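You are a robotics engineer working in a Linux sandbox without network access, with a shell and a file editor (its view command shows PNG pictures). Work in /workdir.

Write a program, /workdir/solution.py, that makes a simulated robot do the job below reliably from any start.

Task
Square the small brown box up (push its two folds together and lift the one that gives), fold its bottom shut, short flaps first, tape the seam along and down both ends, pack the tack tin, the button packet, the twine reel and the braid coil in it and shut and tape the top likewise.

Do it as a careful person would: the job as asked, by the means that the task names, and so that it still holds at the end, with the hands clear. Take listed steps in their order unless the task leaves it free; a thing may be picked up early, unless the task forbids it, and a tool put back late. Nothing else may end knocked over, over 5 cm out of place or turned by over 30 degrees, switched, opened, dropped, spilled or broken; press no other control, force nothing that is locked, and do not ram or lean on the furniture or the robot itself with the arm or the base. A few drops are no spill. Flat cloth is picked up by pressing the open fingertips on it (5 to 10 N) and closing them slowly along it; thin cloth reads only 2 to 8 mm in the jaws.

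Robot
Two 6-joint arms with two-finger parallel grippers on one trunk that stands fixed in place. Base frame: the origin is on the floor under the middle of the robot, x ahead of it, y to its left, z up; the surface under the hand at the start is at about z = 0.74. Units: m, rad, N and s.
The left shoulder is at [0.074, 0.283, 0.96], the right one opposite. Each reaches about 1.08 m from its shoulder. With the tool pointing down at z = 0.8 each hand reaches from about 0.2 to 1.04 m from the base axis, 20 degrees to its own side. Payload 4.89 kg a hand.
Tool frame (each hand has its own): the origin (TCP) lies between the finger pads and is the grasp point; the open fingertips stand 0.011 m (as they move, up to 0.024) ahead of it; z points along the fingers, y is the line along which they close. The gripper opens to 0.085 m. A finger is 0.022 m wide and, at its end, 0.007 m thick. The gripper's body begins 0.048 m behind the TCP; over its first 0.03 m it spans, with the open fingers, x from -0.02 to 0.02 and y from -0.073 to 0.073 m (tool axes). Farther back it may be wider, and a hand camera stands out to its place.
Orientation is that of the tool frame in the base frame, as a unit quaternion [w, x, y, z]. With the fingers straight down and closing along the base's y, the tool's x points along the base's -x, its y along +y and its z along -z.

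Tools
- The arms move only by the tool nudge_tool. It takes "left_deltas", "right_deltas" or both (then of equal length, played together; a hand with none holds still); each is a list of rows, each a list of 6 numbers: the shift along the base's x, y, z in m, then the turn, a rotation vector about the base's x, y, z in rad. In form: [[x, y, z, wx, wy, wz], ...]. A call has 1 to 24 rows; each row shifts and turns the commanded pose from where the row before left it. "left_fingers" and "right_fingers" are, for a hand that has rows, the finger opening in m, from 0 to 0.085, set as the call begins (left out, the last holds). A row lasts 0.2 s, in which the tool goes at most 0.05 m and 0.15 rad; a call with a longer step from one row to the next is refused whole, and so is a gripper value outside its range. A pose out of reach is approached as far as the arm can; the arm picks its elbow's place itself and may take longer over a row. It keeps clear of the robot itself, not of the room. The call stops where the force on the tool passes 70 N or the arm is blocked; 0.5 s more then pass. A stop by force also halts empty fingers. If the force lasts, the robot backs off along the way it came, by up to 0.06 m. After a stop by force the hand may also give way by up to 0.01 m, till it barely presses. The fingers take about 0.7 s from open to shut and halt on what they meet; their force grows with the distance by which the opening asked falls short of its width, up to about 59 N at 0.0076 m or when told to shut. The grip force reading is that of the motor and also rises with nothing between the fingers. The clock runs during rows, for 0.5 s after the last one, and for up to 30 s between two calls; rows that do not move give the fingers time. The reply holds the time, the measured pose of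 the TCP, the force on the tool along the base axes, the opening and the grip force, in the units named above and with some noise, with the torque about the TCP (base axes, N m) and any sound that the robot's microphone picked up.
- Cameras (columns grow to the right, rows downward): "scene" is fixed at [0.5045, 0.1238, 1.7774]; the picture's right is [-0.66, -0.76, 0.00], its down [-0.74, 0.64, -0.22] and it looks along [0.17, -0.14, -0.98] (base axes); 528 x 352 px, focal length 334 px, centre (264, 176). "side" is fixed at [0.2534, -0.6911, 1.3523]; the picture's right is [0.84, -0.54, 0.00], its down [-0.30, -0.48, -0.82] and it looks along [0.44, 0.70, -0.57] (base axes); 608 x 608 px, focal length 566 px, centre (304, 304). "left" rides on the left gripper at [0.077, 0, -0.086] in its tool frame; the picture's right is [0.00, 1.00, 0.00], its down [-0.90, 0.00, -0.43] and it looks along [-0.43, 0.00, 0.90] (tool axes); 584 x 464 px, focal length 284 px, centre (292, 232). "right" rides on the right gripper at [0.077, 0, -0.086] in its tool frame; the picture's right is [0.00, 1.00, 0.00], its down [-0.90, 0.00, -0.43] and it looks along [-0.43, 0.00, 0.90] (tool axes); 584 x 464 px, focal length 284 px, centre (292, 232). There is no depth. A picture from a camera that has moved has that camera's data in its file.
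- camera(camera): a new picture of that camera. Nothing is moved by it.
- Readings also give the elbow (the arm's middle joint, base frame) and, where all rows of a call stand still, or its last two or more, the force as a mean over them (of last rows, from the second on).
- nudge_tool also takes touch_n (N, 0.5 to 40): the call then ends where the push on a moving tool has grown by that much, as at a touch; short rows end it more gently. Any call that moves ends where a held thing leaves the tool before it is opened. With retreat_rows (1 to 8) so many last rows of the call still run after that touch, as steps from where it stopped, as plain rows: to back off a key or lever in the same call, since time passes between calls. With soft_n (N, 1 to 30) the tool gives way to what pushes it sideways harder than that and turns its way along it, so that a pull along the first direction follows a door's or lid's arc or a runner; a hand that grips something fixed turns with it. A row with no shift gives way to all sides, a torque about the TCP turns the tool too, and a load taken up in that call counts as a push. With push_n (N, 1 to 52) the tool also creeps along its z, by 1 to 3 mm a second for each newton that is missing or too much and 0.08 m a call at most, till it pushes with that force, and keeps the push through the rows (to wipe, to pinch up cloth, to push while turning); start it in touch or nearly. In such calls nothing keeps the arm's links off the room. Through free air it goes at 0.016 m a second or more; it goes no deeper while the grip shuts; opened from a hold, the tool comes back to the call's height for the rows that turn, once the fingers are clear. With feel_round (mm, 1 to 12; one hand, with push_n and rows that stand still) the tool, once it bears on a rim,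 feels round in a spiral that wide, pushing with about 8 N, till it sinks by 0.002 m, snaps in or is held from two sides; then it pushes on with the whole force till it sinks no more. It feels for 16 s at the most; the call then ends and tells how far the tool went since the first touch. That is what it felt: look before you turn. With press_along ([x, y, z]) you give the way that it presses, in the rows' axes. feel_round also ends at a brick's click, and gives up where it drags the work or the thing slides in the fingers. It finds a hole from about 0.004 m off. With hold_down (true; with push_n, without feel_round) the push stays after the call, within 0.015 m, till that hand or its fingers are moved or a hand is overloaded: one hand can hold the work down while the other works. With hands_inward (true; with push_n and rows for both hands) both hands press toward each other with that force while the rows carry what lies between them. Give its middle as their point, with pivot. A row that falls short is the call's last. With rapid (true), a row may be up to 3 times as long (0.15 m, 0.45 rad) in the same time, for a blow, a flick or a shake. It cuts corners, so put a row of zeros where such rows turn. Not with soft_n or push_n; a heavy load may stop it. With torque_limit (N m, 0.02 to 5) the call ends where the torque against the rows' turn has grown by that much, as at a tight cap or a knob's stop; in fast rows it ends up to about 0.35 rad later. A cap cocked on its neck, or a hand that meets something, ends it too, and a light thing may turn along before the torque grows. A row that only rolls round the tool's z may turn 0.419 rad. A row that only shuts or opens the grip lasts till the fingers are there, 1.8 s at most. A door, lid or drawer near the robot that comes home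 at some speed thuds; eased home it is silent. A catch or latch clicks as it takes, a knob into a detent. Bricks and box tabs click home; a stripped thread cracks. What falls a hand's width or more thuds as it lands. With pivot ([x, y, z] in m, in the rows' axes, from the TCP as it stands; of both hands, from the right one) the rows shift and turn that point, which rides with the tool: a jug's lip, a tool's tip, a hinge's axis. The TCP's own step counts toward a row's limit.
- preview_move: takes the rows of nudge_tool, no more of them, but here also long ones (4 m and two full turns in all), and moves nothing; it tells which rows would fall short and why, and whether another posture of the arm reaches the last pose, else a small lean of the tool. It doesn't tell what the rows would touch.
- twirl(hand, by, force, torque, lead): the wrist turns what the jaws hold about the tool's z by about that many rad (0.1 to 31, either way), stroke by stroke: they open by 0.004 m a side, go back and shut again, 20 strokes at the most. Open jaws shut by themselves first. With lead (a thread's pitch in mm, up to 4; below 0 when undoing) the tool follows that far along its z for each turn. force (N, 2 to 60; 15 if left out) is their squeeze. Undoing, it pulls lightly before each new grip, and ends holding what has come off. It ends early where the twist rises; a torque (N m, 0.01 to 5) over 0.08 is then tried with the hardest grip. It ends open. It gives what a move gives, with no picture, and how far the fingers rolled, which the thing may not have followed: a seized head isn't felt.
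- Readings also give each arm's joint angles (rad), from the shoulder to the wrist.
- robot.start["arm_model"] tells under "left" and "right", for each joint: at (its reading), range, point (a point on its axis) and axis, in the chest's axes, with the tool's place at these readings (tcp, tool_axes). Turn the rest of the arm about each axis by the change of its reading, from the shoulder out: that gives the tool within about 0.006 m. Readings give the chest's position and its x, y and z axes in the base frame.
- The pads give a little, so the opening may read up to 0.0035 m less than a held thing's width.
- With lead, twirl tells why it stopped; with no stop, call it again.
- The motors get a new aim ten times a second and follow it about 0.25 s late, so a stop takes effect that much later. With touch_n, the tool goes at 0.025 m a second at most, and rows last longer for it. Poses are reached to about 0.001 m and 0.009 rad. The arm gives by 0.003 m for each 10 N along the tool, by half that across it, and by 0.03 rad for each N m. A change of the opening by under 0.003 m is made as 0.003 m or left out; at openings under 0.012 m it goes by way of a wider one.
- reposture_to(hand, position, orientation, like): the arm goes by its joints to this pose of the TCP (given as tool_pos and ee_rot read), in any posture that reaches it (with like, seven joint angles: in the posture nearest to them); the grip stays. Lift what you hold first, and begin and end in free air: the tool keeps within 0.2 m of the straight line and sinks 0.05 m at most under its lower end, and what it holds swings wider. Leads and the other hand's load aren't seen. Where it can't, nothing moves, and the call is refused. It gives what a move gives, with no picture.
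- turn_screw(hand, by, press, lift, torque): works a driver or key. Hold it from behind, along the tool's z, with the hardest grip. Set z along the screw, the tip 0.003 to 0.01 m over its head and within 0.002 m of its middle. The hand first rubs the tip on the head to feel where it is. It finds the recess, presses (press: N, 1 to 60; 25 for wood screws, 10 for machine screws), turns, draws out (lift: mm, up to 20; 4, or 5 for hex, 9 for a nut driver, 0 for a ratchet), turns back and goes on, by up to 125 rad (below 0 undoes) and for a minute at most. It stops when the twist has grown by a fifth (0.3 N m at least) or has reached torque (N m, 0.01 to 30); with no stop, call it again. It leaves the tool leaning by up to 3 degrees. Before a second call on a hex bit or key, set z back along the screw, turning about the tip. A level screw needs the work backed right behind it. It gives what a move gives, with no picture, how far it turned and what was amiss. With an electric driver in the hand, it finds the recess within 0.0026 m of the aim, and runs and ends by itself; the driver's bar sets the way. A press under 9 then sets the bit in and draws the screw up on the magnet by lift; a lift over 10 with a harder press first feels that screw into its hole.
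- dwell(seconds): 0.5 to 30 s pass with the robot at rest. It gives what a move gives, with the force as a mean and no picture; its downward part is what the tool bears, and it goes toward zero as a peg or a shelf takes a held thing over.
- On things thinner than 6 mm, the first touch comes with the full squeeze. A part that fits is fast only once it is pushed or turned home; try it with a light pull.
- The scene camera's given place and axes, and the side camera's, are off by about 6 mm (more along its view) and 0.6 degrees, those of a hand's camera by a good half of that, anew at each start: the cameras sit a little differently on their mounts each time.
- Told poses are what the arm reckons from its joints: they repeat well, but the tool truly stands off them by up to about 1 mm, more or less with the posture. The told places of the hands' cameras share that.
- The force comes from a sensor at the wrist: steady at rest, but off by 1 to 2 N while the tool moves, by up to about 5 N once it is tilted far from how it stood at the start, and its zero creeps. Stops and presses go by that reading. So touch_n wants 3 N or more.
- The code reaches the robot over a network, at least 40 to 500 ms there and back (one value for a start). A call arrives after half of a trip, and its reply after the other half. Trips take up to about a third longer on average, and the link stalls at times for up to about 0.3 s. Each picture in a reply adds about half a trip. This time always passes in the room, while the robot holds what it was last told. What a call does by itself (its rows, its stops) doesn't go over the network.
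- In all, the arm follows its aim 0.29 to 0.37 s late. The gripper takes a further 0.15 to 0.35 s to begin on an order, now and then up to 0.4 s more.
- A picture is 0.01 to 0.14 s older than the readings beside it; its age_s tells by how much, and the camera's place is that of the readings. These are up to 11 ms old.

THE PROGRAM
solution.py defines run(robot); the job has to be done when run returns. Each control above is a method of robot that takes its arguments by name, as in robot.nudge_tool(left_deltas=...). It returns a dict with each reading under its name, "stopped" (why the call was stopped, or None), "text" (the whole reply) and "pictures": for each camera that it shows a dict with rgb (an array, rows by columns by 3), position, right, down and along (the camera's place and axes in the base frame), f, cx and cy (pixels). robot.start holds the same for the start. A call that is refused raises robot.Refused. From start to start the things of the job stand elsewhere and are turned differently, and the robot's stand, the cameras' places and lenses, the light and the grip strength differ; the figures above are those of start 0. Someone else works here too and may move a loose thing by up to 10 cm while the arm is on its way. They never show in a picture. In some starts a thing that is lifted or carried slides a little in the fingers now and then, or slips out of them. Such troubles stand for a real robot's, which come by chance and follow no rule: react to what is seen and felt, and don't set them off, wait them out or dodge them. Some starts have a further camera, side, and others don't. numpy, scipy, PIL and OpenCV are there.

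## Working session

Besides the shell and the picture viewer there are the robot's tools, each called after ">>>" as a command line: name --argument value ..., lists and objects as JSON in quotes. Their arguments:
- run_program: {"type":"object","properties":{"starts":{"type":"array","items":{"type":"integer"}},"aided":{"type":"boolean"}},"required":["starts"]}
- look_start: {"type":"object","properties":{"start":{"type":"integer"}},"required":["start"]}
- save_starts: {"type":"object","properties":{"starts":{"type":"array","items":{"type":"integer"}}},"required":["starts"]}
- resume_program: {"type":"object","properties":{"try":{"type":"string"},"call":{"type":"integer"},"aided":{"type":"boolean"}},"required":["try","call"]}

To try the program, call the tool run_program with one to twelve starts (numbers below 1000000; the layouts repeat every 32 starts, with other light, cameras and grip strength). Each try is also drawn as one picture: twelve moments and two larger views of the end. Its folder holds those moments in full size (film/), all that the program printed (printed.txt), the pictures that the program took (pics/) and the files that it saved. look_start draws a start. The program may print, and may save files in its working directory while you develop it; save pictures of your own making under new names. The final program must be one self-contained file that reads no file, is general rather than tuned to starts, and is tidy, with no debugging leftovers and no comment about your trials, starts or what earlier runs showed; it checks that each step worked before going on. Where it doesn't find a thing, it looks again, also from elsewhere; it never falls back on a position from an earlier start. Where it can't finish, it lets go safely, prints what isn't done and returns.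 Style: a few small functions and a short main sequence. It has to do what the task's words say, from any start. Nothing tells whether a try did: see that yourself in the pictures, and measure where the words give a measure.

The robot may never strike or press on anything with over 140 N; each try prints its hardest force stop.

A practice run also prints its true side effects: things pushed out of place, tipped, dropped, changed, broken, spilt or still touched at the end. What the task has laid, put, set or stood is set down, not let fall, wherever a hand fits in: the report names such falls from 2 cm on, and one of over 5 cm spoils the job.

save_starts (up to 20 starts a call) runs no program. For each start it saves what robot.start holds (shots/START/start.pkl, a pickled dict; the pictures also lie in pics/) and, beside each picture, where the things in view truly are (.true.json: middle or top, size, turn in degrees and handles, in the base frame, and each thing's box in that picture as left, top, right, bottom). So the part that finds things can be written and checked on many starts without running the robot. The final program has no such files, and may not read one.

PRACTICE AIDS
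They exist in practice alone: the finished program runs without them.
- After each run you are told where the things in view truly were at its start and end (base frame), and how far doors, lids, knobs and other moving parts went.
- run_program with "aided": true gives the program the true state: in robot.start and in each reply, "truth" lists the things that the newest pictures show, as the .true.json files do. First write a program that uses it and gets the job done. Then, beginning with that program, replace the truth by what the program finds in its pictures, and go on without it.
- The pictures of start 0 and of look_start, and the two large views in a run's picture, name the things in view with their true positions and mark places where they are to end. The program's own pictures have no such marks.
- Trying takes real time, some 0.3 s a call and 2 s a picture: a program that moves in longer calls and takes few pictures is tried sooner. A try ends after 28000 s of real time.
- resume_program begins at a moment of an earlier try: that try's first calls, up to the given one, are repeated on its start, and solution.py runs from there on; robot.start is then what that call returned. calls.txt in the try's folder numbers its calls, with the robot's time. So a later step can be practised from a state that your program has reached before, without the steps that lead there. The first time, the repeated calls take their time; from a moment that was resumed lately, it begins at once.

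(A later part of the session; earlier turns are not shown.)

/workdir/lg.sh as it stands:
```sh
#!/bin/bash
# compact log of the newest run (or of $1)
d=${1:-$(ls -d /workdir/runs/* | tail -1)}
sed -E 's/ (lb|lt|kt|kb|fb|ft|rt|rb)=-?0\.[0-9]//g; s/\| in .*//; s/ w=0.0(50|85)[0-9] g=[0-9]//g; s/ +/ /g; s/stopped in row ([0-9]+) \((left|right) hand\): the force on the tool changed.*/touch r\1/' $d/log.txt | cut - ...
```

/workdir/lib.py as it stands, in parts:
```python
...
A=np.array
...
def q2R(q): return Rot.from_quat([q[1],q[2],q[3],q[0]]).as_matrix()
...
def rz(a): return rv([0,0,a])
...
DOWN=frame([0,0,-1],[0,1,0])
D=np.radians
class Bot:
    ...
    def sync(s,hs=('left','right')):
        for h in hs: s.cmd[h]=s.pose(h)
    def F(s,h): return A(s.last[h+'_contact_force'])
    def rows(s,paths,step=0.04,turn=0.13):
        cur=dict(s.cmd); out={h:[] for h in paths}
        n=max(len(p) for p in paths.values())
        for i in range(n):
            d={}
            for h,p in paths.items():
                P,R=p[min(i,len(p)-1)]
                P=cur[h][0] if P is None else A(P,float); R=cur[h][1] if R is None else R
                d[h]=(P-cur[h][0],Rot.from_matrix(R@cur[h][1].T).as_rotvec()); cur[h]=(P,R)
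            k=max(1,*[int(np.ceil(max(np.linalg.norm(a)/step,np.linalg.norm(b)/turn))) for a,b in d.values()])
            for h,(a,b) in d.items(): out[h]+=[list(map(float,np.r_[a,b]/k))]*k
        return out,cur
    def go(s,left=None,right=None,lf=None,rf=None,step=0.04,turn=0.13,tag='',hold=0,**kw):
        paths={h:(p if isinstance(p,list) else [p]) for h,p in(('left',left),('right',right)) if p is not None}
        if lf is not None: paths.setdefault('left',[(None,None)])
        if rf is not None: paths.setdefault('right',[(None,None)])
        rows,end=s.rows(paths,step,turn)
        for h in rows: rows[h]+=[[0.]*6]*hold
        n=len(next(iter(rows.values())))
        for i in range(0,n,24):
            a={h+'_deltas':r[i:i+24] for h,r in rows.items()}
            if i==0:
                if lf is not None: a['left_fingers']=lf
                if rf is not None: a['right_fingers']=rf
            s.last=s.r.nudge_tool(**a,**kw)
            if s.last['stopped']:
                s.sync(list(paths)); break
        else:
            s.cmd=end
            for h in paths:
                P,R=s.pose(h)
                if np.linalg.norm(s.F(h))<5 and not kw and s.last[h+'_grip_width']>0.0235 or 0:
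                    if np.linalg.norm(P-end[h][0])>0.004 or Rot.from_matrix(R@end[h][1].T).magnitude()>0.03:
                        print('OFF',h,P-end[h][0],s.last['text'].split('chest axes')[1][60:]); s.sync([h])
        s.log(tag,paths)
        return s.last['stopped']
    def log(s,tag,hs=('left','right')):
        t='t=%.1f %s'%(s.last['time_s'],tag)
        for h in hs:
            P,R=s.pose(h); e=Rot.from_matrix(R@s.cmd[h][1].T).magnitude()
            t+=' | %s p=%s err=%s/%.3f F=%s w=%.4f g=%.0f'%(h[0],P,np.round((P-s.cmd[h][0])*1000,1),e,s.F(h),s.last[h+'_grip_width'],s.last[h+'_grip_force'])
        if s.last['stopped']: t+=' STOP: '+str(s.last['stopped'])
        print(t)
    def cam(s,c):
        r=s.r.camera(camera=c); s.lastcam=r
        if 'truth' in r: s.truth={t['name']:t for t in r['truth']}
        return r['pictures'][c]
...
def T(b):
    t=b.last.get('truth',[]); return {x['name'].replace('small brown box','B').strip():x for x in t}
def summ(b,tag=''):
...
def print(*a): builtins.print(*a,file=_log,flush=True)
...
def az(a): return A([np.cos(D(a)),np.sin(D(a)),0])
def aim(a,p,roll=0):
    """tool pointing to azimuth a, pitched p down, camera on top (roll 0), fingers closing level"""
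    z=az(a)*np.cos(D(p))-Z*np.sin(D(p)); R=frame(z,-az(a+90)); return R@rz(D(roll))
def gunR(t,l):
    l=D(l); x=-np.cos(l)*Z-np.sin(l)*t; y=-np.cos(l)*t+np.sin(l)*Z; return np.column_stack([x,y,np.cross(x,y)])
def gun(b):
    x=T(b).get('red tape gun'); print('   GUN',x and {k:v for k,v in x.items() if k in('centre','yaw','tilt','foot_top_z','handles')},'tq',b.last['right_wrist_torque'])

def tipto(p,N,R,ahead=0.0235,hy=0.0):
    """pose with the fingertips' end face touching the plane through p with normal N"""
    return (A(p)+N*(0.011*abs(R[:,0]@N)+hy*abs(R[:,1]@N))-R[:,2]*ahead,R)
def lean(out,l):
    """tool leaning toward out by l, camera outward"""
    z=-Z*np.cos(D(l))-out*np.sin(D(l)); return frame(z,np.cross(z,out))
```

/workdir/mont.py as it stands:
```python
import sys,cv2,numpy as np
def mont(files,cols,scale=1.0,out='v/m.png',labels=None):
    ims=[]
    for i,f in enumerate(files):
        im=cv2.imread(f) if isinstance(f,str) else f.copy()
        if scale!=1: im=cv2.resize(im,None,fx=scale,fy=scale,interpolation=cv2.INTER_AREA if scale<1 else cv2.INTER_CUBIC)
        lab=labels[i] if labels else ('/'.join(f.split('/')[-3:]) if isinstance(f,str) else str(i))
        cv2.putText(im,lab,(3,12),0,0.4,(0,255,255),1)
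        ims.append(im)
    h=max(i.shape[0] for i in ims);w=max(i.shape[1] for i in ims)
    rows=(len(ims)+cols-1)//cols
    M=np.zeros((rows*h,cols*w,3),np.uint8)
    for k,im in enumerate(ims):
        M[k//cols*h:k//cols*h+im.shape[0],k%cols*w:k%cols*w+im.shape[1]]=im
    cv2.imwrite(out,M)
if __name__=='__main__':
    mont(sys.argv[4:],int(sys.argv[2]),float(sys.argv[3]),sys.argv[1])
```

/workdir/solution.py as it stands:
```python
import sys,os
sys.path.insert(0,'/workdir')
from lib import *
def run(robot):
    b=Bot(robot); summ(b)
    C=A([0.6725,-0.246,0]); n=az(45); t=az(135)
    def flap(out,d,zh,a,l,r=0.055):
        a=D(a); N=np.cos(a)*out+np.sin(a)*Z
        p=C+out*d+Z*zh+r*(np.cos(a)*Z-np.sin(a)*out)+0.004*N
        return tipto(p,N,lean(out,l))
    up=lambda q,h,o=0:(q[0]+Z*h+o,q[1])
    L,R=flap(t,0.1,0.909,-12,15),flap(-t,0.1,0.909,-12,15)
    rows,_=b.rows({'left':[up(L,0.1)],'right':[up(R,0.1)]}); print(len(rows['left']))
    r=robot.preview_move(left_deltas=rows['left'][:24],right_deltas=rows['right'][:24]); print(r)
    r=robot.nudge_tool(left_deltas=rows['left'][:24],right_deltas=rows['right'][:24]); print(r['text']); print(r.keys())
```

```bash
cd /workdir; python3 - <<'EOF'
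s=open('lib.py').read()
i=s.index("    def rows("); j=s.index("    def log(")
s=s[:i]+'''    def rows(s,paths,step=0.04,turn=0.13):
        cur=dict(s.cmd); out={h:[] for h in paths}
        for i in range(max(len(p) for p in paths.values())):
            legs={}
            for h,p in paths.items():
                P,R=p[min(i,len(p)-1)]
                legs[h]=(cur[h],(cur[h][0] if P is None else A(P,float),cur[h][1] if R is None else R))
            k=1
            while True:
                new={h:steps(h,a,b,k) for h,(a,b) in legs.items()}
                m=max(max(np.linalg.norm(r[:,:3],axis=1).max()/step,np.linalg.norm(r[:,3:],axis=1).max()/turn) for r in new.values())
                if m<=1: break
                k=max(k+1,int(k*m))
            for h in paths: out[h]+=new[h].tolist(); cur[h]=legs[h][1]
        return out,cur
    def go(s,left=None,right=None,lf=None,rf=None,step=0.04,turn=0.13,tag='',hold=0,**kw):
        paths={h:(p if isinstance(p,list) else [p]) for h,p in(('left',left),('right',right)) if p is not None}
        if lf is not None: paths.setdefault('left',[(None,None)])
        if rf is not None: paths.setdefault('right',[(None,None)])
        rows,end=s.rows(paths,step,turn)
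        for h in rows: rows[h]+=[[0.]*6]*hold
        n=len(next(iter(rows.values())))
        for i in range(0,n,24):
            a={h+'_deltas':r[i:i+24] for h,r in rows.items()}
            if i==0:
                if lf is not None: a['left_fingers']=lf
                if rf is not None: a['right_fingers']=rf
            s.last=s.r.nudge_tool(**a,**kw)
            short=[k+': '+v for k,v in s.last.items() if 'out of reach' in k]
            if short: s.log(tag,paths); raise RuntimeError(str(short))
            if s.last['stopped']:
                s.sync(list(paths)); break
        else: s.cmd=end
        s.log(tag,paths)
        return s.last['stopped']
'''+s[j:]
s+='''
def wrist(h,P,R):
    sg=1 if h=='left' else -1; d=P-0.242*R[:,2]-A([0.06,0.42*sg,0])
    a=np.arctan2(d[1],d[0])+sg*np.arcsin(0.134/np.hypot(d[0],d[1]))
    return np.r_[a,Rot.from_matrix(rz(-a)@R@DOWN.T).as_euler('YXZ')]
def steps(h,a,b,k):
    w=np.linspace(wrist(h,*a),wrist(h,*b),k+1)
    R=Rot.from_euler('z',w[:,:1])*Rot.from_euler('YXZ',w[:,1:])
    return np.c_[np.tile((b[0]-a[0])/k,(k,1)),(R[1:]*R[:-1].inv()).as_rotvec()]
'''
open('lib.py','w').write(s)
EOF
cp runs/018_start5/solution.py solution.py; python3 - <<'EOF'
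import os; os.chdir('/tmp')
import sys; sys.path.insert(0,'/workdir')
from lib import *
import builtins; print=builtins.print
print(wrist('right',A([0.6676,-0.2707,0.9417]),q2R([-0.087, 0.557, 0.436, 0.702])),[-0.361, 0.901, 2.026, 4.499, 0.421, 2.604])
print(wrist('left',A([0.7407,-0.1497,0.7697]),q2R([0.22, 0.721, 0.604, -0.259])),[0.37, 1.107, 1.03, 2.3, 0.894, -1.319])
EOF
```

```text
[-0.3621 -1.5709  1.1495 -2.6008] [-0.361, 0.901, 2.026, 4.499, 0.421, 2.604]
[-0.3693 -0.1636 -0.677  -1.3199] [0.37, 1.107, 1.03, 2.3, 0.894, -1.319]
```

>>> resume_program --try "runs/017_start5" --call 41 --aided true

```text
start 5: the program ran to its end; ended at 116 s after 23 calls; force stops 4, the hardest at 102 N; side effects: trim carton front bottom is still touched; trim carton back bottom is still touched; picture: runs/020_start5/film.png
truly, at the start (base frame, m): small brown box middle [0.725, -0.21, 0.748], turned -90.0 degrees; tack tin middle [0.617, 0.068, 0.761], turned 115.0 degrees; small brown box inside top [0.683, -0.21, 0.819], turned -90.0 degrees; button packet middle [0.72, 0.11, 0.761], turned -90.0 degrees; twine reel middle [0.845, 0.021, 0.765], turned 82.0 degrees; braid coil middle [0.867, 0.107, 0.758], turned -62.0 degrees; small brown box back wall middle [0.725, -0.35, 0.757], turned to 178.0 degrees (shut 90.0, open 0.0); small brown box back bottom flap middle [0.641, -0.35, 0.757], turned to 0.0 degrees (shut 90.0, open 0.0); small brown box back top flap middle [0.809, -0.35, 0.757], turned to 0.0 degrees (shut 90.0, open 0.0); packing board middle [0.73, -0.28, 0.743], turned -90.0 degrees; red tape gun middle [0.728, -0.605, 0.775], turned 0.0 degrees; small brown box front bottom flap middle [0.641, -0.21, 0.748], turned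 to 0.0 degrees (shut 90.0, open 0.0); small brown box left wall middle [0.725, -0.18, 0.754], turned to 2.0 degrees (shut 90.0, open 0.0); small brown box left bottom flap middle [0.645, -0.18, 0.754], turned to 0.0 degrees (shut 90.0, open 0.0); small brown box front top flap middle [0.809, -0.21, 0.748], turned to 0.0 degrees (shut 90.0, open 0.0); small brown box left top flap middle [0.805, -0.18, 0.754], turned to 0.0 degrees (shut 90.0, open 0.0)
truly, at the end (base frame, m): small brown box middle [0.624, -0.272, 0.978], turned -42.0 degrees; tack tin middle [0.617, 0.068, 0.761], turned 115.0 degrees; small brown box inside top [0.675, -0.222, 1.02], turned -42.0 degrees; button packet middle [0.72, 0.11, 0.761], turned -90.0 degrees; twine reel middle [0.845, 0.021, 0.765], turned 82.0 degrees; braid coil middle [0.867, 0.107, 0.758], turned -62.0 degrees; small brown box front bottom flap middle [0.632, -0.275, 1.061], turned to 6.0 degrees (shut 90.0, open 0.0); small brown box back bottom flap middle [0.724, -0.177, 1.061], turned to 9.0 degrees (shut 90.0, open 0.0); small brown box left bottom flap middle [0.626, -0.177, 1.042], turned to 67.5 degrees (shut 90.0, open 0.0); small brown box back wall middle [0.722, -0.167, 0.978], turned to 90.7 degrees (shut 90.0, open 0.0); small brown box left wall middle [0.598, -0.151, 0.987], turned to 89.3 degrees (shut 90.0, open 0.0); small brown box right bottom flap middle [0.726, -0.268, 1.025], turned to 75.2 degrees (shut 90.0, open 0.0); small brown box front top flap middle [0.619, -0.267, 0.894], turned to 0.1 degrees (shut 90.0, open 0.0); small brown box right wall middle [0.748, -0.288, 0.968], turned to 89.3 degrees (shut 90.0, open 0.0); small brown box back top flap middle [0.716, -0.162, 0.894],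 turned to 0.8 degrees (shut 90.0, open 0.0); small brown box left top flap middle [0.593, -0.146, 0.907], turned to 0.0 degrees (shut 90.0, open 0.0)
truly, parts that move: small brown box back wall turns from 90 (shut) to 0 (open) degrees: 178 at the start, 89.9 to 178 on the way, 90.7 at the end; small brown box back bottom flap turns from 90 (shut) to 0 (open) degrees: 0 at the start, -1.3 to 9.2 on the way, 9 at the end; small brown box back top flap turns from 90 (shut) to 0 (open) degrees: 0 at the start, -7.5 to 6.6 on the way, 0.8 at the end; small brown box front bottom flap turns from 90 (shut) to 0 (open) degrees: 0 at the start, 0 to 8 on the way, 6 at the end; small brown box left wall turns from 90 (shut) to 0 (open) degrees: 2 at the start, 2 to 90.1 on the way, 89.3 at the end; small brown box left bottom flap turns from 90 (shut) to 0 (open) degrees: 0 at the start, 0 to 123.1 on the way, 67.5 at the end; small brown box front top flap turns from 90 (shut) to 0 (open) degrees: 0 at the start, -1.6 to 0.2 on the way, 0.1 at the end; small brown box left top flap turns from 90 (shut) to 0 (open) degrees: 0 at the start, 0 to 0 on the way, 0 at the end
```

```bash
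cd /workdir; ./lg.sh | sed -E 's/ p=\[[^]]*\]//g; s/ w=[0-9.]+ g=[0-9]+//g'| head -70; d=$(ls -d runs/*|tail -1); python3 mont.py v/a.png 4 0.8 $d/pics/*side.png
```

```text
 TR kb=-1.3 kw=95.5 rw=84.5 lw=84.5 | B [0.617, -0.292, 0.865] yaw -45.0 tilt 90 
t=85.9 | l err=[1.2 1.7 0.3]/0.005 F=[ 0.5 -0.3 -0.5] | r err=[-1.1 -0.1 -0.1]/0.009 F=[-0.9 0. -0.3]
t=87.5 | l err=[0.5 1.4 0.1]/0.005 F=[ 0.6 -0.4 -0.3] | r err=[-1.6 -0. -0.4]/0.007 F=[-0.7 -0.5 0.3]
 TR rw=84.5 lw=84.5 kb=-1.3 kw=95.5 | B [0.617, -0.292, 0.865] yaw -45.0 tilt 90 
t=89.3 30.0 | l err=[-0.3 1.9 0.1]/0.007 F=[-3.1 2.2 -0.7] | r err=[-1.1 -0.6 -0.2]/0.008 F=[ 2.9 -3.3 -0.6]
 TR rb=25.1 lb=34.2 kb=-1.3 rw=89.6 lw=89.6 kw=90.4 | B [0.617, -0.293, 0.867] yaw -45.0 tilt 90 
t=91.0 60.0 | l err=[0.4 1.2 0.4]/0.004 F=[-0.6 1.3 1.1] | r err=[-1.3 -0.2 1.3]/0.006 F=[ 1.4 -1.8 3.2]
 TR rb=51.7 lb=62.6 kb=-1.3 rw=89.5 lw=89.5 kw=90.5 | B [0.612, -0.288, 0.865] yaw -45.0 tilt 90 
t=92.8 90.0 | l err=[-0.1 1.7 1.8]/0.004 F=[-1.2 1. 2.6] | r err=[-1.8 0.4 1.7]/0.006 F=[-1.3 -0.2 5.3]
 TR rb=84.4 lb=86.3 kb=-1.3 rw=89.4 lw=89.4 kw=90.6 | B [0.612, -0.288, 0.865] yaw -45.0 tilt 90 
t=94.6 110.0 | l err=[0.3 1.3 1. ]/0.004 F=[-0.1 0.2 2.6] | r err=[-1. -0.2 3. ]/0.006 F=[ 1.5 -1.2 5.1]
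 TR rb=108.6 lb=102.4 rw=89.4 kb=-1.3 lw=89.4 kw=90.6 | B [0.612, -0.288, 0.865] yaw -45.0 tilt 90 
t=96.3 125.0 | l err=[0.4 1.5 0.9]/0.004 F=[ 0.6 -1.2 2.1] | r err=[-1.2 0.3 1.7]/0.006 F=[-0.2 -0.1 3.9]
 TR rb=128.5 lb=114.6 rw=89.4 lw=89.4 kb=-1.3 kw=90.6 | B [0.612, -0.288, 0.865] yaw -45.0 tilt 90 
t=98.1 135.0 | l err=[0.4 1.6 0.5]/0.005 F=[ 1.2 -2.2 0.9] | r err=[-1.8 0.6 1.6]/0.008 F=[-0.2 1.1 3.8]
 TR rb=139.9 lb=123.1 rw=89.4 lw=89.4 kw=90.6 kb=-1.3 | B [0.612, -0.288, 0.865] yaw -45.0 tilt 90 
t=100.4 70.0 | l err=[0.7 1.4 0.3]/0.005 F=[ 0.1 -0.3 -0.6] | r err=[-1.5 -0. -0.5]/0.007 F=[-0.1 -0.1 0. ]
 TR rb=75.3 lb=71.8 kb=-1.3 rw=89.4 lw=89.4 kw=90.6 | B [0.612, -0.288, 0.865] yaw -45.0 tilt 90 
t=101.8 | l err=[ 0.8 1.6 -0.1]/0.005 F=[ 0.2 -0.7 -0.9] | r err=[-1.5 -0.1 0.3]/0.006 F=[-0.3 -0.6 -1.4]
 TR kb=-1.3 lb=66.3 rb=75.3 rw=89.4 lw=89.4 kw=90.6 | B [0.612, -0.288, 0.865] yaw -45.0 tilt 90 
t=106.2 | l err=[0.3 1.4 0.1]/0.004 F=[ 0.7 -0.9 -1.5] | r err=[-0.7 0.3 0. ]/0.010 F=[-0.4 -0.4 -1.2]
t=107.8 | l err=[ 0.5 0.8 -0.4]/0.005 F=[ 0.9 -1.2 -1.6] | r err=[-1.1 -0.4 0.3]/0.008 F=[-0.8 0.7 -1.8]
 TR kb=-1.3 lb=66.3 kw=90.6 lw=89.4 rb=75.3 rw=89.4 | B [0.612, -0.288, 0.865] yaw -45.0 tilt 90 
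t=109.7 30.0 | l err=[16.5 18.2 4.5]/0.048 F=[40.7 38.9 2.8] | r err=[-10.8 -10.7 6.8]/0.015 F=[-40.2 -38.8 16.6]
 TR fb=8.0 kb=7.6 lb=66.7 kw=90.0 lw=89.9 rb=75.3 rw=90.0 ft=-1.6 kt=2.3 | B [0.617, -0.285, 0.865] yaw -45.0 tilt 90 
t=110.8 60.0 | l err=[0. 0. 0.]/0.000 F=[ 4.9 2. -0.6] | r err=[0. 0. 0.]/0.000 F=[-4.1 -3.4 1.2] STOP: stopped in row 3 (right hand): the force on the tool pa
 TR fb=7.8 kb=6.8 lb=66.9 kw=89.9 lw=90.1 rb=75.3 rw=90.1 ft=-1.2 kt=2.2 | B [0.619, -0.285, 0.865] yaw -45.0 tilt 90 
t=111.9 90.0 | l err=[0. 0. 0.]/0.000 F=[3.5 3.7 2.7] | r err=[0. 0. 0.]/0.000 F=[-4. -6. -1.8] STOP: stopped in row 3 (right hand): the force on the tool pass
 TR fb=7.2 kb=7.5 lb=67.1 kw=90.1 lw=89.8 rb=75.3 rw=89.8 kt=1.5 | B [0.621, -0.284, 0.867] yaw -44.0 tilt 91 
t=113.0 97.0 | l err=[0. 0. 0.]/0.000 F=[10.8 12.2 11.3] | r err=[0. 0. 0.]/0.000 F=[-10.3 -15.2 -1.9] STOP: stopped in row 3 (right hand): the force on the tool 
 TR fb=6.1 kb=9.2 lb=67.3 kw=90.7 lw=89.3 rb=75.3 rw=89.3 kt=-7.5 | B [0.622, -0.288, 0.871] yaw -42.0 tilt 93 
t=114.3 20.0 | l err=[0. 0. 0.]/0.000 F=[3.1 3.1 1. ] | r err=[0. 0. 0.]/0.000 F=[-4.7 -3.8 1.1] STOP: stopped in row 3 (left hand): the force on the tool passe
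 TR fb=6.4 kb=8.5 lb=67.5 kw=90.5 lw=89.5 rb=75.3 rw=89.5 kt=6.6 | B [0.634, -0.282, 0.865] yaw -41.0 tilt 90 
t=115.9 | l err=[ 1.1 0.1 -2.3]/0.004 F=[ 5. 4.1 -1.5] | r err=[-0.1 -0.1 -1.8]/0.006 F=[-3.9 -4.4 -2.8]
 TR fb=6.0 kb=9.0 lb=67.5 kw=90.7 lw=89.3 rb=75.2 rw=89.3 | B [0.625, -0.273, 0.978] yaw -42.0 tilt 90 
B [0.625, -0.273, 0.978] -42.0 90 None
tack tin [0.617, 0.068, 0.761] 115.0 0 None
B inside None -42.0 None None
button packet [0.72, 0.11, 0.761] -90.0 0 None
twine reel [0.845, 0.021, 0.765] 82.0 0 None
braid coil [0.867, 0.107, 0.758] -62.0 0 None
B front bottom flap [0.632, -0.275, 1.061] None None 6.0
B back bottom flap [0.724, -0.177, 1.061] None None 9.0
B left bottom flap [0.626, -0.178, 1.041] None None 67.5
B back wall [0.723, -0.168, 0.978] None None 90.7
B left wall [0.599, -0.152, 0.987] None None 89.3
B right bottom flap [0.727, -0.268, 1.025] None None 75.2
B front top flap [0.62, -0.268, 0.894] None None 0.1
B right wall [0.749, -0.289, 0.969] None None 89.3
B back top flap [0.717, -0.163, 0.894] None None 0.8
B left top flap [0.594, -0.147, 0.907] None None 0.0
```

View /workdir/v/a.png

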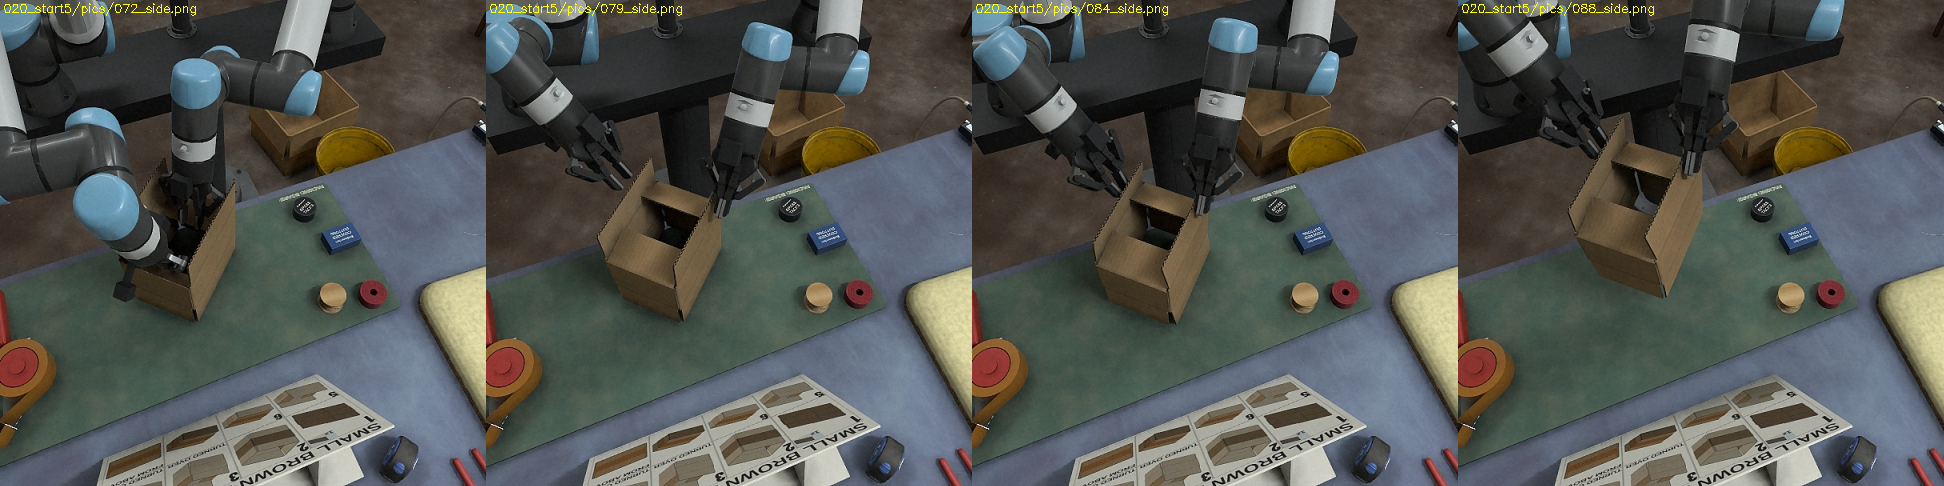

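```bash
cd /workdir; cat > solution.py <<'EOF'
import sys,os
sys.path.insert(0,'/workdir')
from lib import *
def run(robot):
    b=Bot(robot); summ(b); b.log=lambda *a:0
    C=A([0.663,-0.237,0]); n=az(45); t=az(135)
    def flap(out,d,zh,a,l,r=0.045):
        a=D(a); N=np.cos(a)*out+np.sin(a)*Z
        p=C+out*d+Z*zh+r*(np.cos(a)*Z-np.sin(a)*out)+0.004*N
        return tipto(p,N,lean(out,l))
    def both(a0,a1,l=8):
        angs=np.linspace(a0,a1,7)
        b.go(left=[flap(t,0.1,0.909,a,l) for a in angs],right=[flap(-t,0.1,0.909,a,l) for a in angs],hold=1)
        x=T(b); return x['B left bottom flap']['now'],x['B right bottom flap']['now'],b.F('right')[2]
    both(40,50)
    for a,w in((90,0),(90,5),(90,25),(125,0),(125,5),(125,25),(145,0),(145,10),(160,0),(160,10)):
        r=both(55,a)
        if w: b.last=robot.dwell(seconds=w)
        print(a,w,r,b.F('right')[2],'rest',both(a,50))
    b.last=robot.dwell(seconds=20); summ(b)
EOF
sed -n 44,47p runs/020_start5/calls.txt
```

```text
44 87.5 s nudge_tool
45 89.3 s nudge_tool
46 91.0 s nudge_tool
47 92.8 s nudge_tool
```

>>> resume_program --try "runs/020_start5" --call 46 --aided true

```text
start 5: the program ran to its end; ended at 245 s after 28 calls; force stops 0; side effects: none; picture: runs/021_start5/film.png
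truly, at the start (base frame, m): small brown box middle [0.725, -0.21, 0.748], turned -90.0 degrees; tack tin middle [0.617, 0.068, 0.761], turned 115.0 degrees; small brown box inside top [0.683, -0.21, 0.819], turned -90.0 degrees; button packet middle [0.72, 0.11, 0.761], turned -90.0 degrees; twine reel middle [0.845, 0.021, 0.765], turned 82.0 degrees; braid coil middle [0.867, 0.107, 0.758], turned -62.0 degrees; small brown box back wall middle [0.725, -0.35, 0.757], turned to 178.0 degrees (shut 90.0, open 0.0); small brown box back bottom flap middle [0.641, -0.35, 0.757], turned to 0.0 degrees (shut 90.0, open 0.0); small brown box back top flap middle [0.809, -0.35, 0.757], turned to 0.0 degrees (shut 90.0, open 0.0); packing board middle [0.73, -0.28, 0.743], turned -90.0 degrees; red tape gun middle [0.728, -0.605, 0.775], turned 0.0 degrees; small brown box front bottom flap middle [0.641, -0.21, 0.748], turned to 0.0 degrees (shut 90.0, open 0.0); small brown box left wall middle [0.725, -0.18, 0.754], turned to 2.0 degrees (shut 90.0, open 0.0); small brown box left bottom flap middle [0.645, -0.18, 0.754], turned to 0.0 degrees (shut 90.0, open 0.0); small brown box front top flap middle [0.809, -0.21, 0.748], turned to 0.0 degrees (shut 90.0, open 0.0); small brown box left top flap middle [0.805, -0.18, 0.754], turned to 0.0 degrees (shut 90.0, open 0.0)
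truly, at the end (base frame, m): small brown box middle [0.611, -0.287, 0.865], turned -44.0 degrees; tack tin middle [0.617, 0.068, 0.761], turned 115.0 degrees; small brown box inside top [0.661, -0.235, 0.907], turned -44.0 degrees; button packet middle [0.72, 0.11, 0.761], turned -90.0 degrees; twine reel middle [0.845, 0.021, 0.765], turned 82.0 degrees; braid coil middle [0.867, 0.107, 0.758], turned -62.0 degrees; small brown box left bottom flap middle [0.613, -0.191, 0.908], turned to 92.0 degrees (shut 90.0, open 0.0); small brown box right bottom flap middle [0.71, -0.281, 0.906], turned to 95.6 degrees (shut 90.0, open 0.0); small brown box right wall middle [0.735, -0.306, 0.865], turned to 88.9 degrees (shut 90.0, open 0.0); small brown box back bottom flap middle [0.713, -0.184, 0.949], turned to -1.3 degrees (shut 90.0, open 0.0); small brown box front bottom flap middle [0.611, -0.287, 0.949], turned to 0.1 degrees (shut 90.0, open 0.0); small brown box left wall middle [0.588, -0.166, 0.865], turned to 88.9 degrees (shut 90.0, open 0.0); small brown box back wall middle [0.712, -0.185, 0.865], turned to 91.1 degrees (shut 90.0, open 0.0); small brown box right top flap middle [0.735, -0.306, 0.785], turned to -0.0 degrees (shut 90.0, open 0.0); small brown box left top flap middle [0.588, -0.166, 0.785], turned to 0.0 degrees (shut 90.0, open 0.0); small brown box front top flap middle [0.611, -0.287, 0.781], turned to 0.7 degrees (shut 90.0, open 0.0)
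truly, parts that move: small brown box back wall turns from 90 (shut) to 0 (open) degrees: 178 at the start, 90.3 to 178 on the way, 91.1 at the end; small brown box back bottom flap turns from 90 (shut) to 0 (open) degrees: 0 at the start, -1.3 to 0 on the way, -1.3 at the end; small brown box back top flap turns from 90 (shut) to 0 (open) degrees: 0 at the start, 0 to 0.5 on the way, 0.4 at the end; small brown box front bottom flap turns from 90 (shut) to 0 (open) degrees: 0 at the start, 0 to 0.1 on the way, 0.1 at the end; small brown box left wall turns from 90 (shut) to 0 (open) degrees: 2 at the start, 2 to 89.7 on the way, 88.9 at the end; small brown box left bottom flap turns from 90 (shut) to 0 (open) degrees: 0 at the start, 0 to 151.8 on the way, 92 at the end; small brown box front top flap turns from 90 (shut) to 0 (open) degrees: 0 at the start, 0 to 0.7 on the way, 0.7 at the end; small brown box left top flap turns from 90 (shut) to 0 (open) degrees: 0 at the start, 0 to 0 on the way, 0 at the end
```

```bash
cd /workdir; ./lg.sh
```

```text
 TR rb=51.7 lb=62.6 kb=-1.3 rw=89.5 lw=89.5 kw=90.5 | B [0.612, -0.288, 0.865] yaw -45.0 tilt 90 
90 0 (85.7, 84.4, np.float64(5.0)) 5.0 rest (52.7, 47.7, np.float64(-0.1))
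90 5 (85.1, 85.9, np.float64(5.2)) 4.6 rest (52.0, 49.9, np.float64(-0.5))
90 25 (86.1, 86.2, np.float64(4.7)) 5.0 rest (52.4, 50.5, np.float64(-0.7))
125 0 (116.1, 122.0, np.float64(4.9)) 4.9 rest (60.3, 63.4, np.float64(0.1))
125 5 (117.1, 122.0, np.float64(4.3)) 4.0 rest (69.3, 72.4, np.float64(0.2))
125 25 (118.2, 122.7, np.float64(4.1)) 3.8 rest (70.9, 73.8, np.float64(0.2))
145 0 (135.7, 142.5, np.float64(3.4)) 3.4 rest (75.9, 79.4, np.float64(-0.8))
145 10 (136.1, 142.0, np.float64(2.8)) 2.7 rest (82.2, 85.8, np.float64(-0.7))
160 0 (150.5, 157.2, np.float64(2.4)) 2.4 rest (86.0, 89.8, np.float64(-0.3))
160 10 (151.7, 157.3, np.float64(1.1)) 0.5 rest (92.0, 95.6, np.float64(0.5))
 TR lb=92.0 rb=95.6 rw=88.9 kb=-1.3 lw=88.9 kw=91.1 | B [0.611, -0.287, 0.865] yaw -44.0 tilt 90 
```

```bash
cd /workdir
cat > solution.py <<'EOF'
import sys,os
sys.path.insert(0,'/workdir')
from lib import *
def run(robot):
    b=Bot(robot); summ(b)
    C=A([0.6615,-0.236,0]); n=az(45.5); t=az(135.5)
    up=lambda q,h,o=0:(q[0]+Z*h+o,q[1])
    b.go(left=up(b.cmd['left'],0.1),right=up(b.cmd['right'],0.1))
    RL=aim(-45,50,180); RR=lean(-n,35)
    def lg(out,a,R,r=0.04):
        a=D(a); N=np.cos(a)*out+np.sin(a)*Z
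        return tipto(C+0.05*t+out*0.07+Z*0.913+r*(np.cos(a)*Z-np.sin(a)*out)+0.004*N,N,R,hy=0.007+(0.012 if R is RR else 0))
    L,R=lg(n,-15,RL,0.055),lg(-n,-15,RR,0.055)
    b.go(left=[up(L,0.1,t*0.05),up(L,0.1)],right=[up(R,0.1,-t*0.12),up(R,0.1)],lf=0.0)
    b.go(left=L,right=R,hold=1); summ(b)
    def both(angs):
        r=lambda a:np.interp(a,[0,60],[0.055,0.04])
        b.go(left=[lg(n,a,RL,r(a)) for a in angs],right=[lg(-n,a,RR,r(a)) for a in angs],hold=1,tag=str(angs[-1])); summ(b)
    for a0,a1 in((0,30),(30,60),(60,90),(90,95)): both(np.linspace(a0,a1,5)[1:])
    robot.dwell(seconds=5)
    both(np.linspace(95,40,5)[1:])
    q=tipto(C+0.06*t+Z*0.917,Z,RL,0.011)
    b.go(left=[up(b.cmd['left'],0.06),up(q,0.08)],right=[up(b.cmd['right'],0.1),(A([0.65,-0.5,1.05]),DOWN)],lf=0.085); summ(b)
    b.go(left=up(q,0.003),step=0.01); summ(b)
    b.go(left=(None,None),push_n=18,press_along=[0,0,-1],hold_down=True,hold=8); summ(b)
    gp=A([-0.178,0.033,0.003]); gR=DOWN@rz(np.pi); o=A([0.728+0.1415,-0.605-0.05,0.775])
    b.go(right=(o+gp+[0,0,0.1],gR),rf=0.055)
    b.go(right=(o+gp,gR),step=0.02,hold=1); b.go(rf=0.0,hold=2)
    b.go(right=(o+gp+[0,0,0.04],gR),step=0.005); b.go(right=(o+gp+[0,0,0.3],gR),step=0.015); gun(b)
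    def hand(s,z,l):
        R=gunR(t,l); return (C+t*s+Z*z+R@gp,R@gR)
    b.go(right=hand(-0.16,0.9,-10),step=0.015,turn=0.07,hold=2); gun(b); print(b.last['right_joint angles'])
    b.go(right=hand(-0.13,0.867,-10),step=0.01,hold=2); gun(b); b.cam('side'); b.cam('scene')
    b.go(right=hand(-0.10,0.867,-10),step=0.004,touch_n=4); gun(b); summ(b)
EOF
tail -1 runs/021_start5/calls.txt
```

```text
74 245.4 s dwell
```

>>> resume_program --try "runs/021_start5" --call 74 --aided true

```text
start 5: the program ran to its end; ended at 312 s after 25 calls; force stops 0; side effects: trim carton back bottom is still touched; trim carton front bottom is still touched; trim gun is still touched; picture: runs/022_start5/film.png
truly, at the start (base frame, m): small brown box middle [0.725, -0.21, 0.748], turned -90.0 degrees; tack tin middle [0.617, 0.068, 0.761], turned 115.0 degrees; small brown box inside top [0.683, -0.21, 0.819], turned -90.0 degrees; button packet middle [0.72, 0.11, 0.761], turned -90.0 degrees; twine reel middle [0.845, 0.021, 0.765], turned 82.0 degrees; braid coil middle [0.867, 0.107, 0.758], turned -62.0 degrees; small brown box back wall middle [0.725, -0.35, 0.757], turned to 178.0 degrees (shut 90.0, open 0.0); small brown box back bottom flap middle [0.641, -0.35, 0.757], turned to 0.0 degrees (shut 90.0, open 0.0); small brown box back top flap middle [0.809, -0.35, 0.757], turned to 0.0 degrees (shut 90.0, open 0.0); packing board middle [0.73, -0.28, 0.743], turned -90.0 degrees; red tape gun middle [0.728, -0.605, 0.775], turned 0.0 degrees; small brown box front bottom flap middle [0.641, -0.21, 0.748], turned to 0.0 degrees (shut 90.0, open 0.0); small brown box left wall middle [0.725, -0.18, 0.754], turned to 2.0 degrees (shut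 90.0, open 0.0); small brown box left bottom flap middle [0.645, -0.18, 0.754], turned to 0.0 degrees (shut 90.0, open 0.0); small brown box front top flap middle [0.809, -0.21, 0.748], turned to 0.0 degrees (shut 90.0, open 0.0); small brown box left top flap middle [0.805, -0.18, 0.754], turned to 0.0 degrees (shut 90.0, open 0.0)
truly, at the end (base frame, m): small brown box middle [0.61, -0.289, 0.865], turned -43.0 degrees; tack tin middle [0.617, 0.068, 0.761], turned 115.0 degrees; small brown box inside top [0.66, -0.237, 0.907], turned -43.0 degrees; button packet middle [0.72, 0.11, 0.761], turned -90.0 degrees; twine reel middle [0.845, 0.021, 0.765], turned 82.0 degrees; braid coil middle [0.867, 0.107, 0.758], turned -62.0 degrees; small brown box left bottom flap middle [0.612, -0.192, 0.908], turned to 92.0 degrees (shut 90.0, open 0.0); red tape gun middle [0.796, -0.367, 1.0], turned 135.0 degrees; small brown box left wall middle [0.586, -0.167, 0.865], turned to 89.3 degrees (shut 90.0, open 0.0); small brown box back bottom flap middle [0.686, -0.211, 0.913], turned to 90.5 degrees (shut 90.0, open 0.0); small brown box front bottom flap middle [0.635, -0.263, 0.913], turned to 90.4 degrees (shut 90.0, open 0.0); small brown box back wall middle [0.71, -0.185, 0.865], turned to 90.7 degrees (shut 90.0, open 0.0); small brown box right bottom flap middle [0.709, -0.282, 0.906], turned to 95.5 degrees (shut 90.0, open 0.0); small brown box left top flap middle [0.586, -0.167, 0.785], turned to 0.0 degrees (shut 90.0, open 0.0); small brown box back top flap middle [0.71, -0.186, 0.781], turned to 0.5 degrees (shut 90.0, open 0.0); small brown box right wall middle [0.734, -0.307, 0.865], turned to 89.3 degrees (shut 90.0, open 0.0)
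truly, parts that move: small brown box back wall turns from 90 (shut) to 0 (open) degrees: 178 at the start, 90.3 to 178 on the way, 90.7 at the end; small brown box back bottom flap turns from 90 (shut) to 0 (open) degrees: 0 at the start, -1.3 to 90.5 on the way, 90.5 at the end; small brown box back top flap turns from 90 (shut) to 0 (open) degrees: 0 at the start, -0.3 to 0.5 on the way, 0.5 at the end; small brown box front bottom flap turns from 90 (shut) to 0 (open) degrees: 0 at the start, 0 to 90.4 on the way, 90.4 at the end; small brown box left wall turns from 90 (shut) to 0 (open) degrees: 2 at the start, 2 to 89.7 on the way, 89.3 at the end; small brown box left bottom flap turns from 90 (shut) to 0 (open) degrees: 0 at the start, 0 to 151.8 on the way, 92 at the end; small brown box front top flap turns from 90 (shut) to 0 (open) degrees: 0 at the start, 0 to 2.1 on the way, 0.9 at the end; small brown box left top flap turns from 90 (shut) to 0 (open) degrees: 0 at the start, 0 to 0 on the way, 0 at the end
```

```bash
cd /workdir; ./lg.sh | sed -E 's/ w=[0-9.]+ g=[0-9]+//g; s/ (rw|kw)=[0-9.]+//g'| head -70; d=$(ls -d runs/*|tail -1); python3 mont.py v/a.png 2 1.2 $d/pics/*.png
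```

```text
 TR lb=92.0 rb=95.6 kb=-1.3 lw=88.9 | B [0.611, -0.287, 0.865] yaw -44.0 tilt 90 
t=246.8 | l p=[ 0.6103 -0.1835 1.0671] err=[ 0.5 -0.2 -1.2]/0.000 F=[ 0.2 -0.4 -0.7] | r p=[ 0.7157 -0.2901 1.0669] err=[-0.3 -0.2 0. ]/0.000 F=[-0.4 -0.6 -0.9]
t=251.0 | l p=[ 0.6836 -0.1223 1.0807] err=[ 0.8 -0.8 -0.2]/0.007 F=[ 0.7 -1. -1.5] | r p=[ 0.5479 -0.2802 1.0822] err=[0.3 0.3 0.5]/0.005 F=[-0.1 -0.4 -1.3]
t=252.5 | l p=[ 0.6829 -0.122 0.9812] err=[ 0.1 -0.5 0.3]/0.008 F=[ 0.7 -0.9 -1.4] | r p=[ 0.5471 -0.2799 0.983 ] err=[-0.5 0.6 1.3]/0.002 F=[ 0.2 -0.8 0.1]
 TR kb=-1.3 lb=92.0 lw=88.9 rb=95.6 | B [0.611, -0.287, 0.865] yaw -44.0 tilt 90 
t=254.3 30.0 | l p=[ 0.6589 -0.1479 0.9794] err=[3.1 1. 0.5]/0.004 F=[ 6.2 4.3 -1.7] | r p=[ 0.5782 -0.2491 0.9782] err=[-0.5 -0.2 0.5]/0.006 F=[-5.2 -5.1 -1.1]
 TR fb=31.4 kb=24.5 lb=92.0 lw=88.7 rb=95.5 | B [0.611, -0.288, 0.866] yaw -43.0 tilt 90 
t=256.1 60.0 | l p=[ 0.6458 -0.1608 0.9675] err=[ 1.1 -0.6 4.7]/0.008 F=[3.1 0.3 6.1] | r p=[ 0.5902 -0.237 0.9613] err=[0.3 0.6 4.8]/0.004 F=[-1.4 -0.9 6.8]
 TR fb=55.7 kb=46.6 lb=92.0 lw=89.1 rb=95.5 ft=2.1 | B [0.61, -0.29, 0.865] yaw -44.0 tilt 90 
t=257.8 90.0 | l p=[ 0.6381 -0.169 0.9453] err=[ 1.9 -0.1 3.2]/0.007 F=[3.8 1. 4.3] | r p=[ 0.595 -0.2318 0.9458] err=[-0.4 0.2 3.2]/0.001 F=[-3.6 -1.4 6. ]
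 TR lb=92.0 fb=81.5 kb=81.9 lw=89.1 rb=95.5 ft=1.8 | B [0.61, -0.29, 0.865] yaw -44.0 tilt 90 
t=259.6 95.0 | l p=[ 0.637 -0.1694 0.9429] err=[1.4 0.1 3.8]/0.007 F=[4. 0.6 4. ] | r p=[ 0.5954 -0.2315 0.9432] err=[-0.5 -0.1 3.4]/0.001 F=[-3.6 -2.2 5.4]
 TR lb=92.0 fb=85.8 kb=85.5 lw=89.2 rb=95.5 ft=1.7 | B [0.61, -0.29, 0.865] yaw -44.0 tilt 90 
t=267.0 40.0 | l p=[ 0.6526 -0.1538 0.9745] err=[ 1.2 -0.4 0.1]/0.004 F=[ 0.7 -1.3 -2. ] | r p=[ 0.5844 -0.2431 0.9717] err=[0.5 0.5 0.6]/0.002 F=[-0.4 0.2 -0.9]
 TR fb=49.7 kb=49.6 lb=92.0 lw=89.3 rb=95.5 ft=1.6 | B [0.61, -0.29, 0.865] yaw -44.0 tilt 90 
t=269.9 | l p=[ 0.6152 -0.1892 1.0131] err=[ 1.5 -0.3 0.6]/0.004 F=[ 1.3 -1.1 -1.3] | r p=[ 0.6503 -0.499 1.0516] err=[0.3 1. 1.6]/0.002 F=[ 0.2 -0.7 -0.8]
 TR lb=92.0 kb=49.6 fb=49.7 lw=89.3 rb=95.5 ft=1.6 | B [0.61, -0.29, 0.865] yaw -44.0 tilt 90 
t=272.3 | l p=[ 0.6147 -0.1892 0.941 ] err=[ 1. -0.3 5.5]/0.009 F=[ 1.1 -0.9 7.8]
 TR lb=92.0 kb=65.6 fb=70.0 lw=89.2 rb=95.5 ft=1.3 | B [0.61, -0.289, 0.865] yaw -44.0 tilt 90 
t=274.8 | l p=[ 0.615 -0.1896 0.9288] err=[ 1.3 -0.7 -6.7]/0.011 F=[ 2.2 -2.6 13.2]
 TR lb=92.0 lw=89.3 kb=89.1 fb=89.7 rb=95.5 ft=1.3 | B [0.61, -0.289, 0.865] yaw -44.0 tilt 90 
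t=281.4 | r p=[ 0.6927 -0.6219 0.879 ] err=[1.2 0.1 1. ]/0.003 F=[ 0. -0.9 0.9]
t=283.3 | r p=[ 0.6926 -0.6216 0.7789] err=[1.1 0.4 0.9]/0.003 F=[ 1. -0.5 -0.4]
t=285.5 | r p=[ 0.6931 -0.6211 0.7794] err=[1.6 0.9 1.4]/0.004 F=[-1. -0.1 1. ]
t=288.1 | r p=[ 0.693 -0.6215 0.818 ] err=[ 1.5 0.5 -0. ]/0.004 F=[-0.7 -0.3 -3.8]
t=292.5 | r p=[ 0.6929 -0.6215 1.0773] err=[ 1.4 0.5 -0.7]/0.004 F=[ 0. -0.6 -5.1]
 GUN {'centre': [0.729, -0.604, 1.073], 'yaw': 0.0, 'tilt': 0, 'foot_top_z': [1.042, 1.103], 'handles': [[0.636, -0.621, 1.073]]} tq [0.02, 0.25, -0.01]
t=307.2 | r p=[ 0.8189 -0.3936 1.0715] err=[0.2 1.1 1.9]/0.002 F=[-1.9 -0.1 -7. ]
 GUN {'centre': [0.83, -0.398, 1.033], 'yaw': 135.0, 'tilt': 90, 'foot_top_z': [0.871, 1.195], 'handles': [[0.829, -0.398, 1.128]]} tq [0.43, -0.26, -0.11]
[-0.466, 0.829, 0.0, 1.522, 3.917, 0.309, 0.169]
t=309.4 | r p=[ 0.7973 -0.3727 1.0386] err=[-0. 1. 2.]/0.002 F=[-2.2 1. -6.3]
 GUN {'centre': [0.808, -0.377, 1.0], 'yaw': 135.0, 'tilt': 90, 'foot_top_z': [0.838, 1.162], 'handles': [[0.807, -0.377, 1.095]]} tq [0.37, -0.2, -0.25]
t=311.7 | r p=[ 0.7854 -0.3617 1.0388] err=[0. 0. 0.]/0.000 F=[-1.2 0. -6.2] STOP: touch r7
 GUN {'centre': [0.796, -0.367, 1.0], 'yaw': 135.0, 'tilt': 90, 'foot_top_z': [0.839, 1.162], 'handles': [[0.795, -0.365, 1.096]]} tq [0.24, -0.26, -0.15]
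 TR lb=92.0 lw=89.3 kb=90.5 fb=90.4 rb=95.5 | B [0.61, -0.289, 0.865] yaw -43.0 tilt 90 
```

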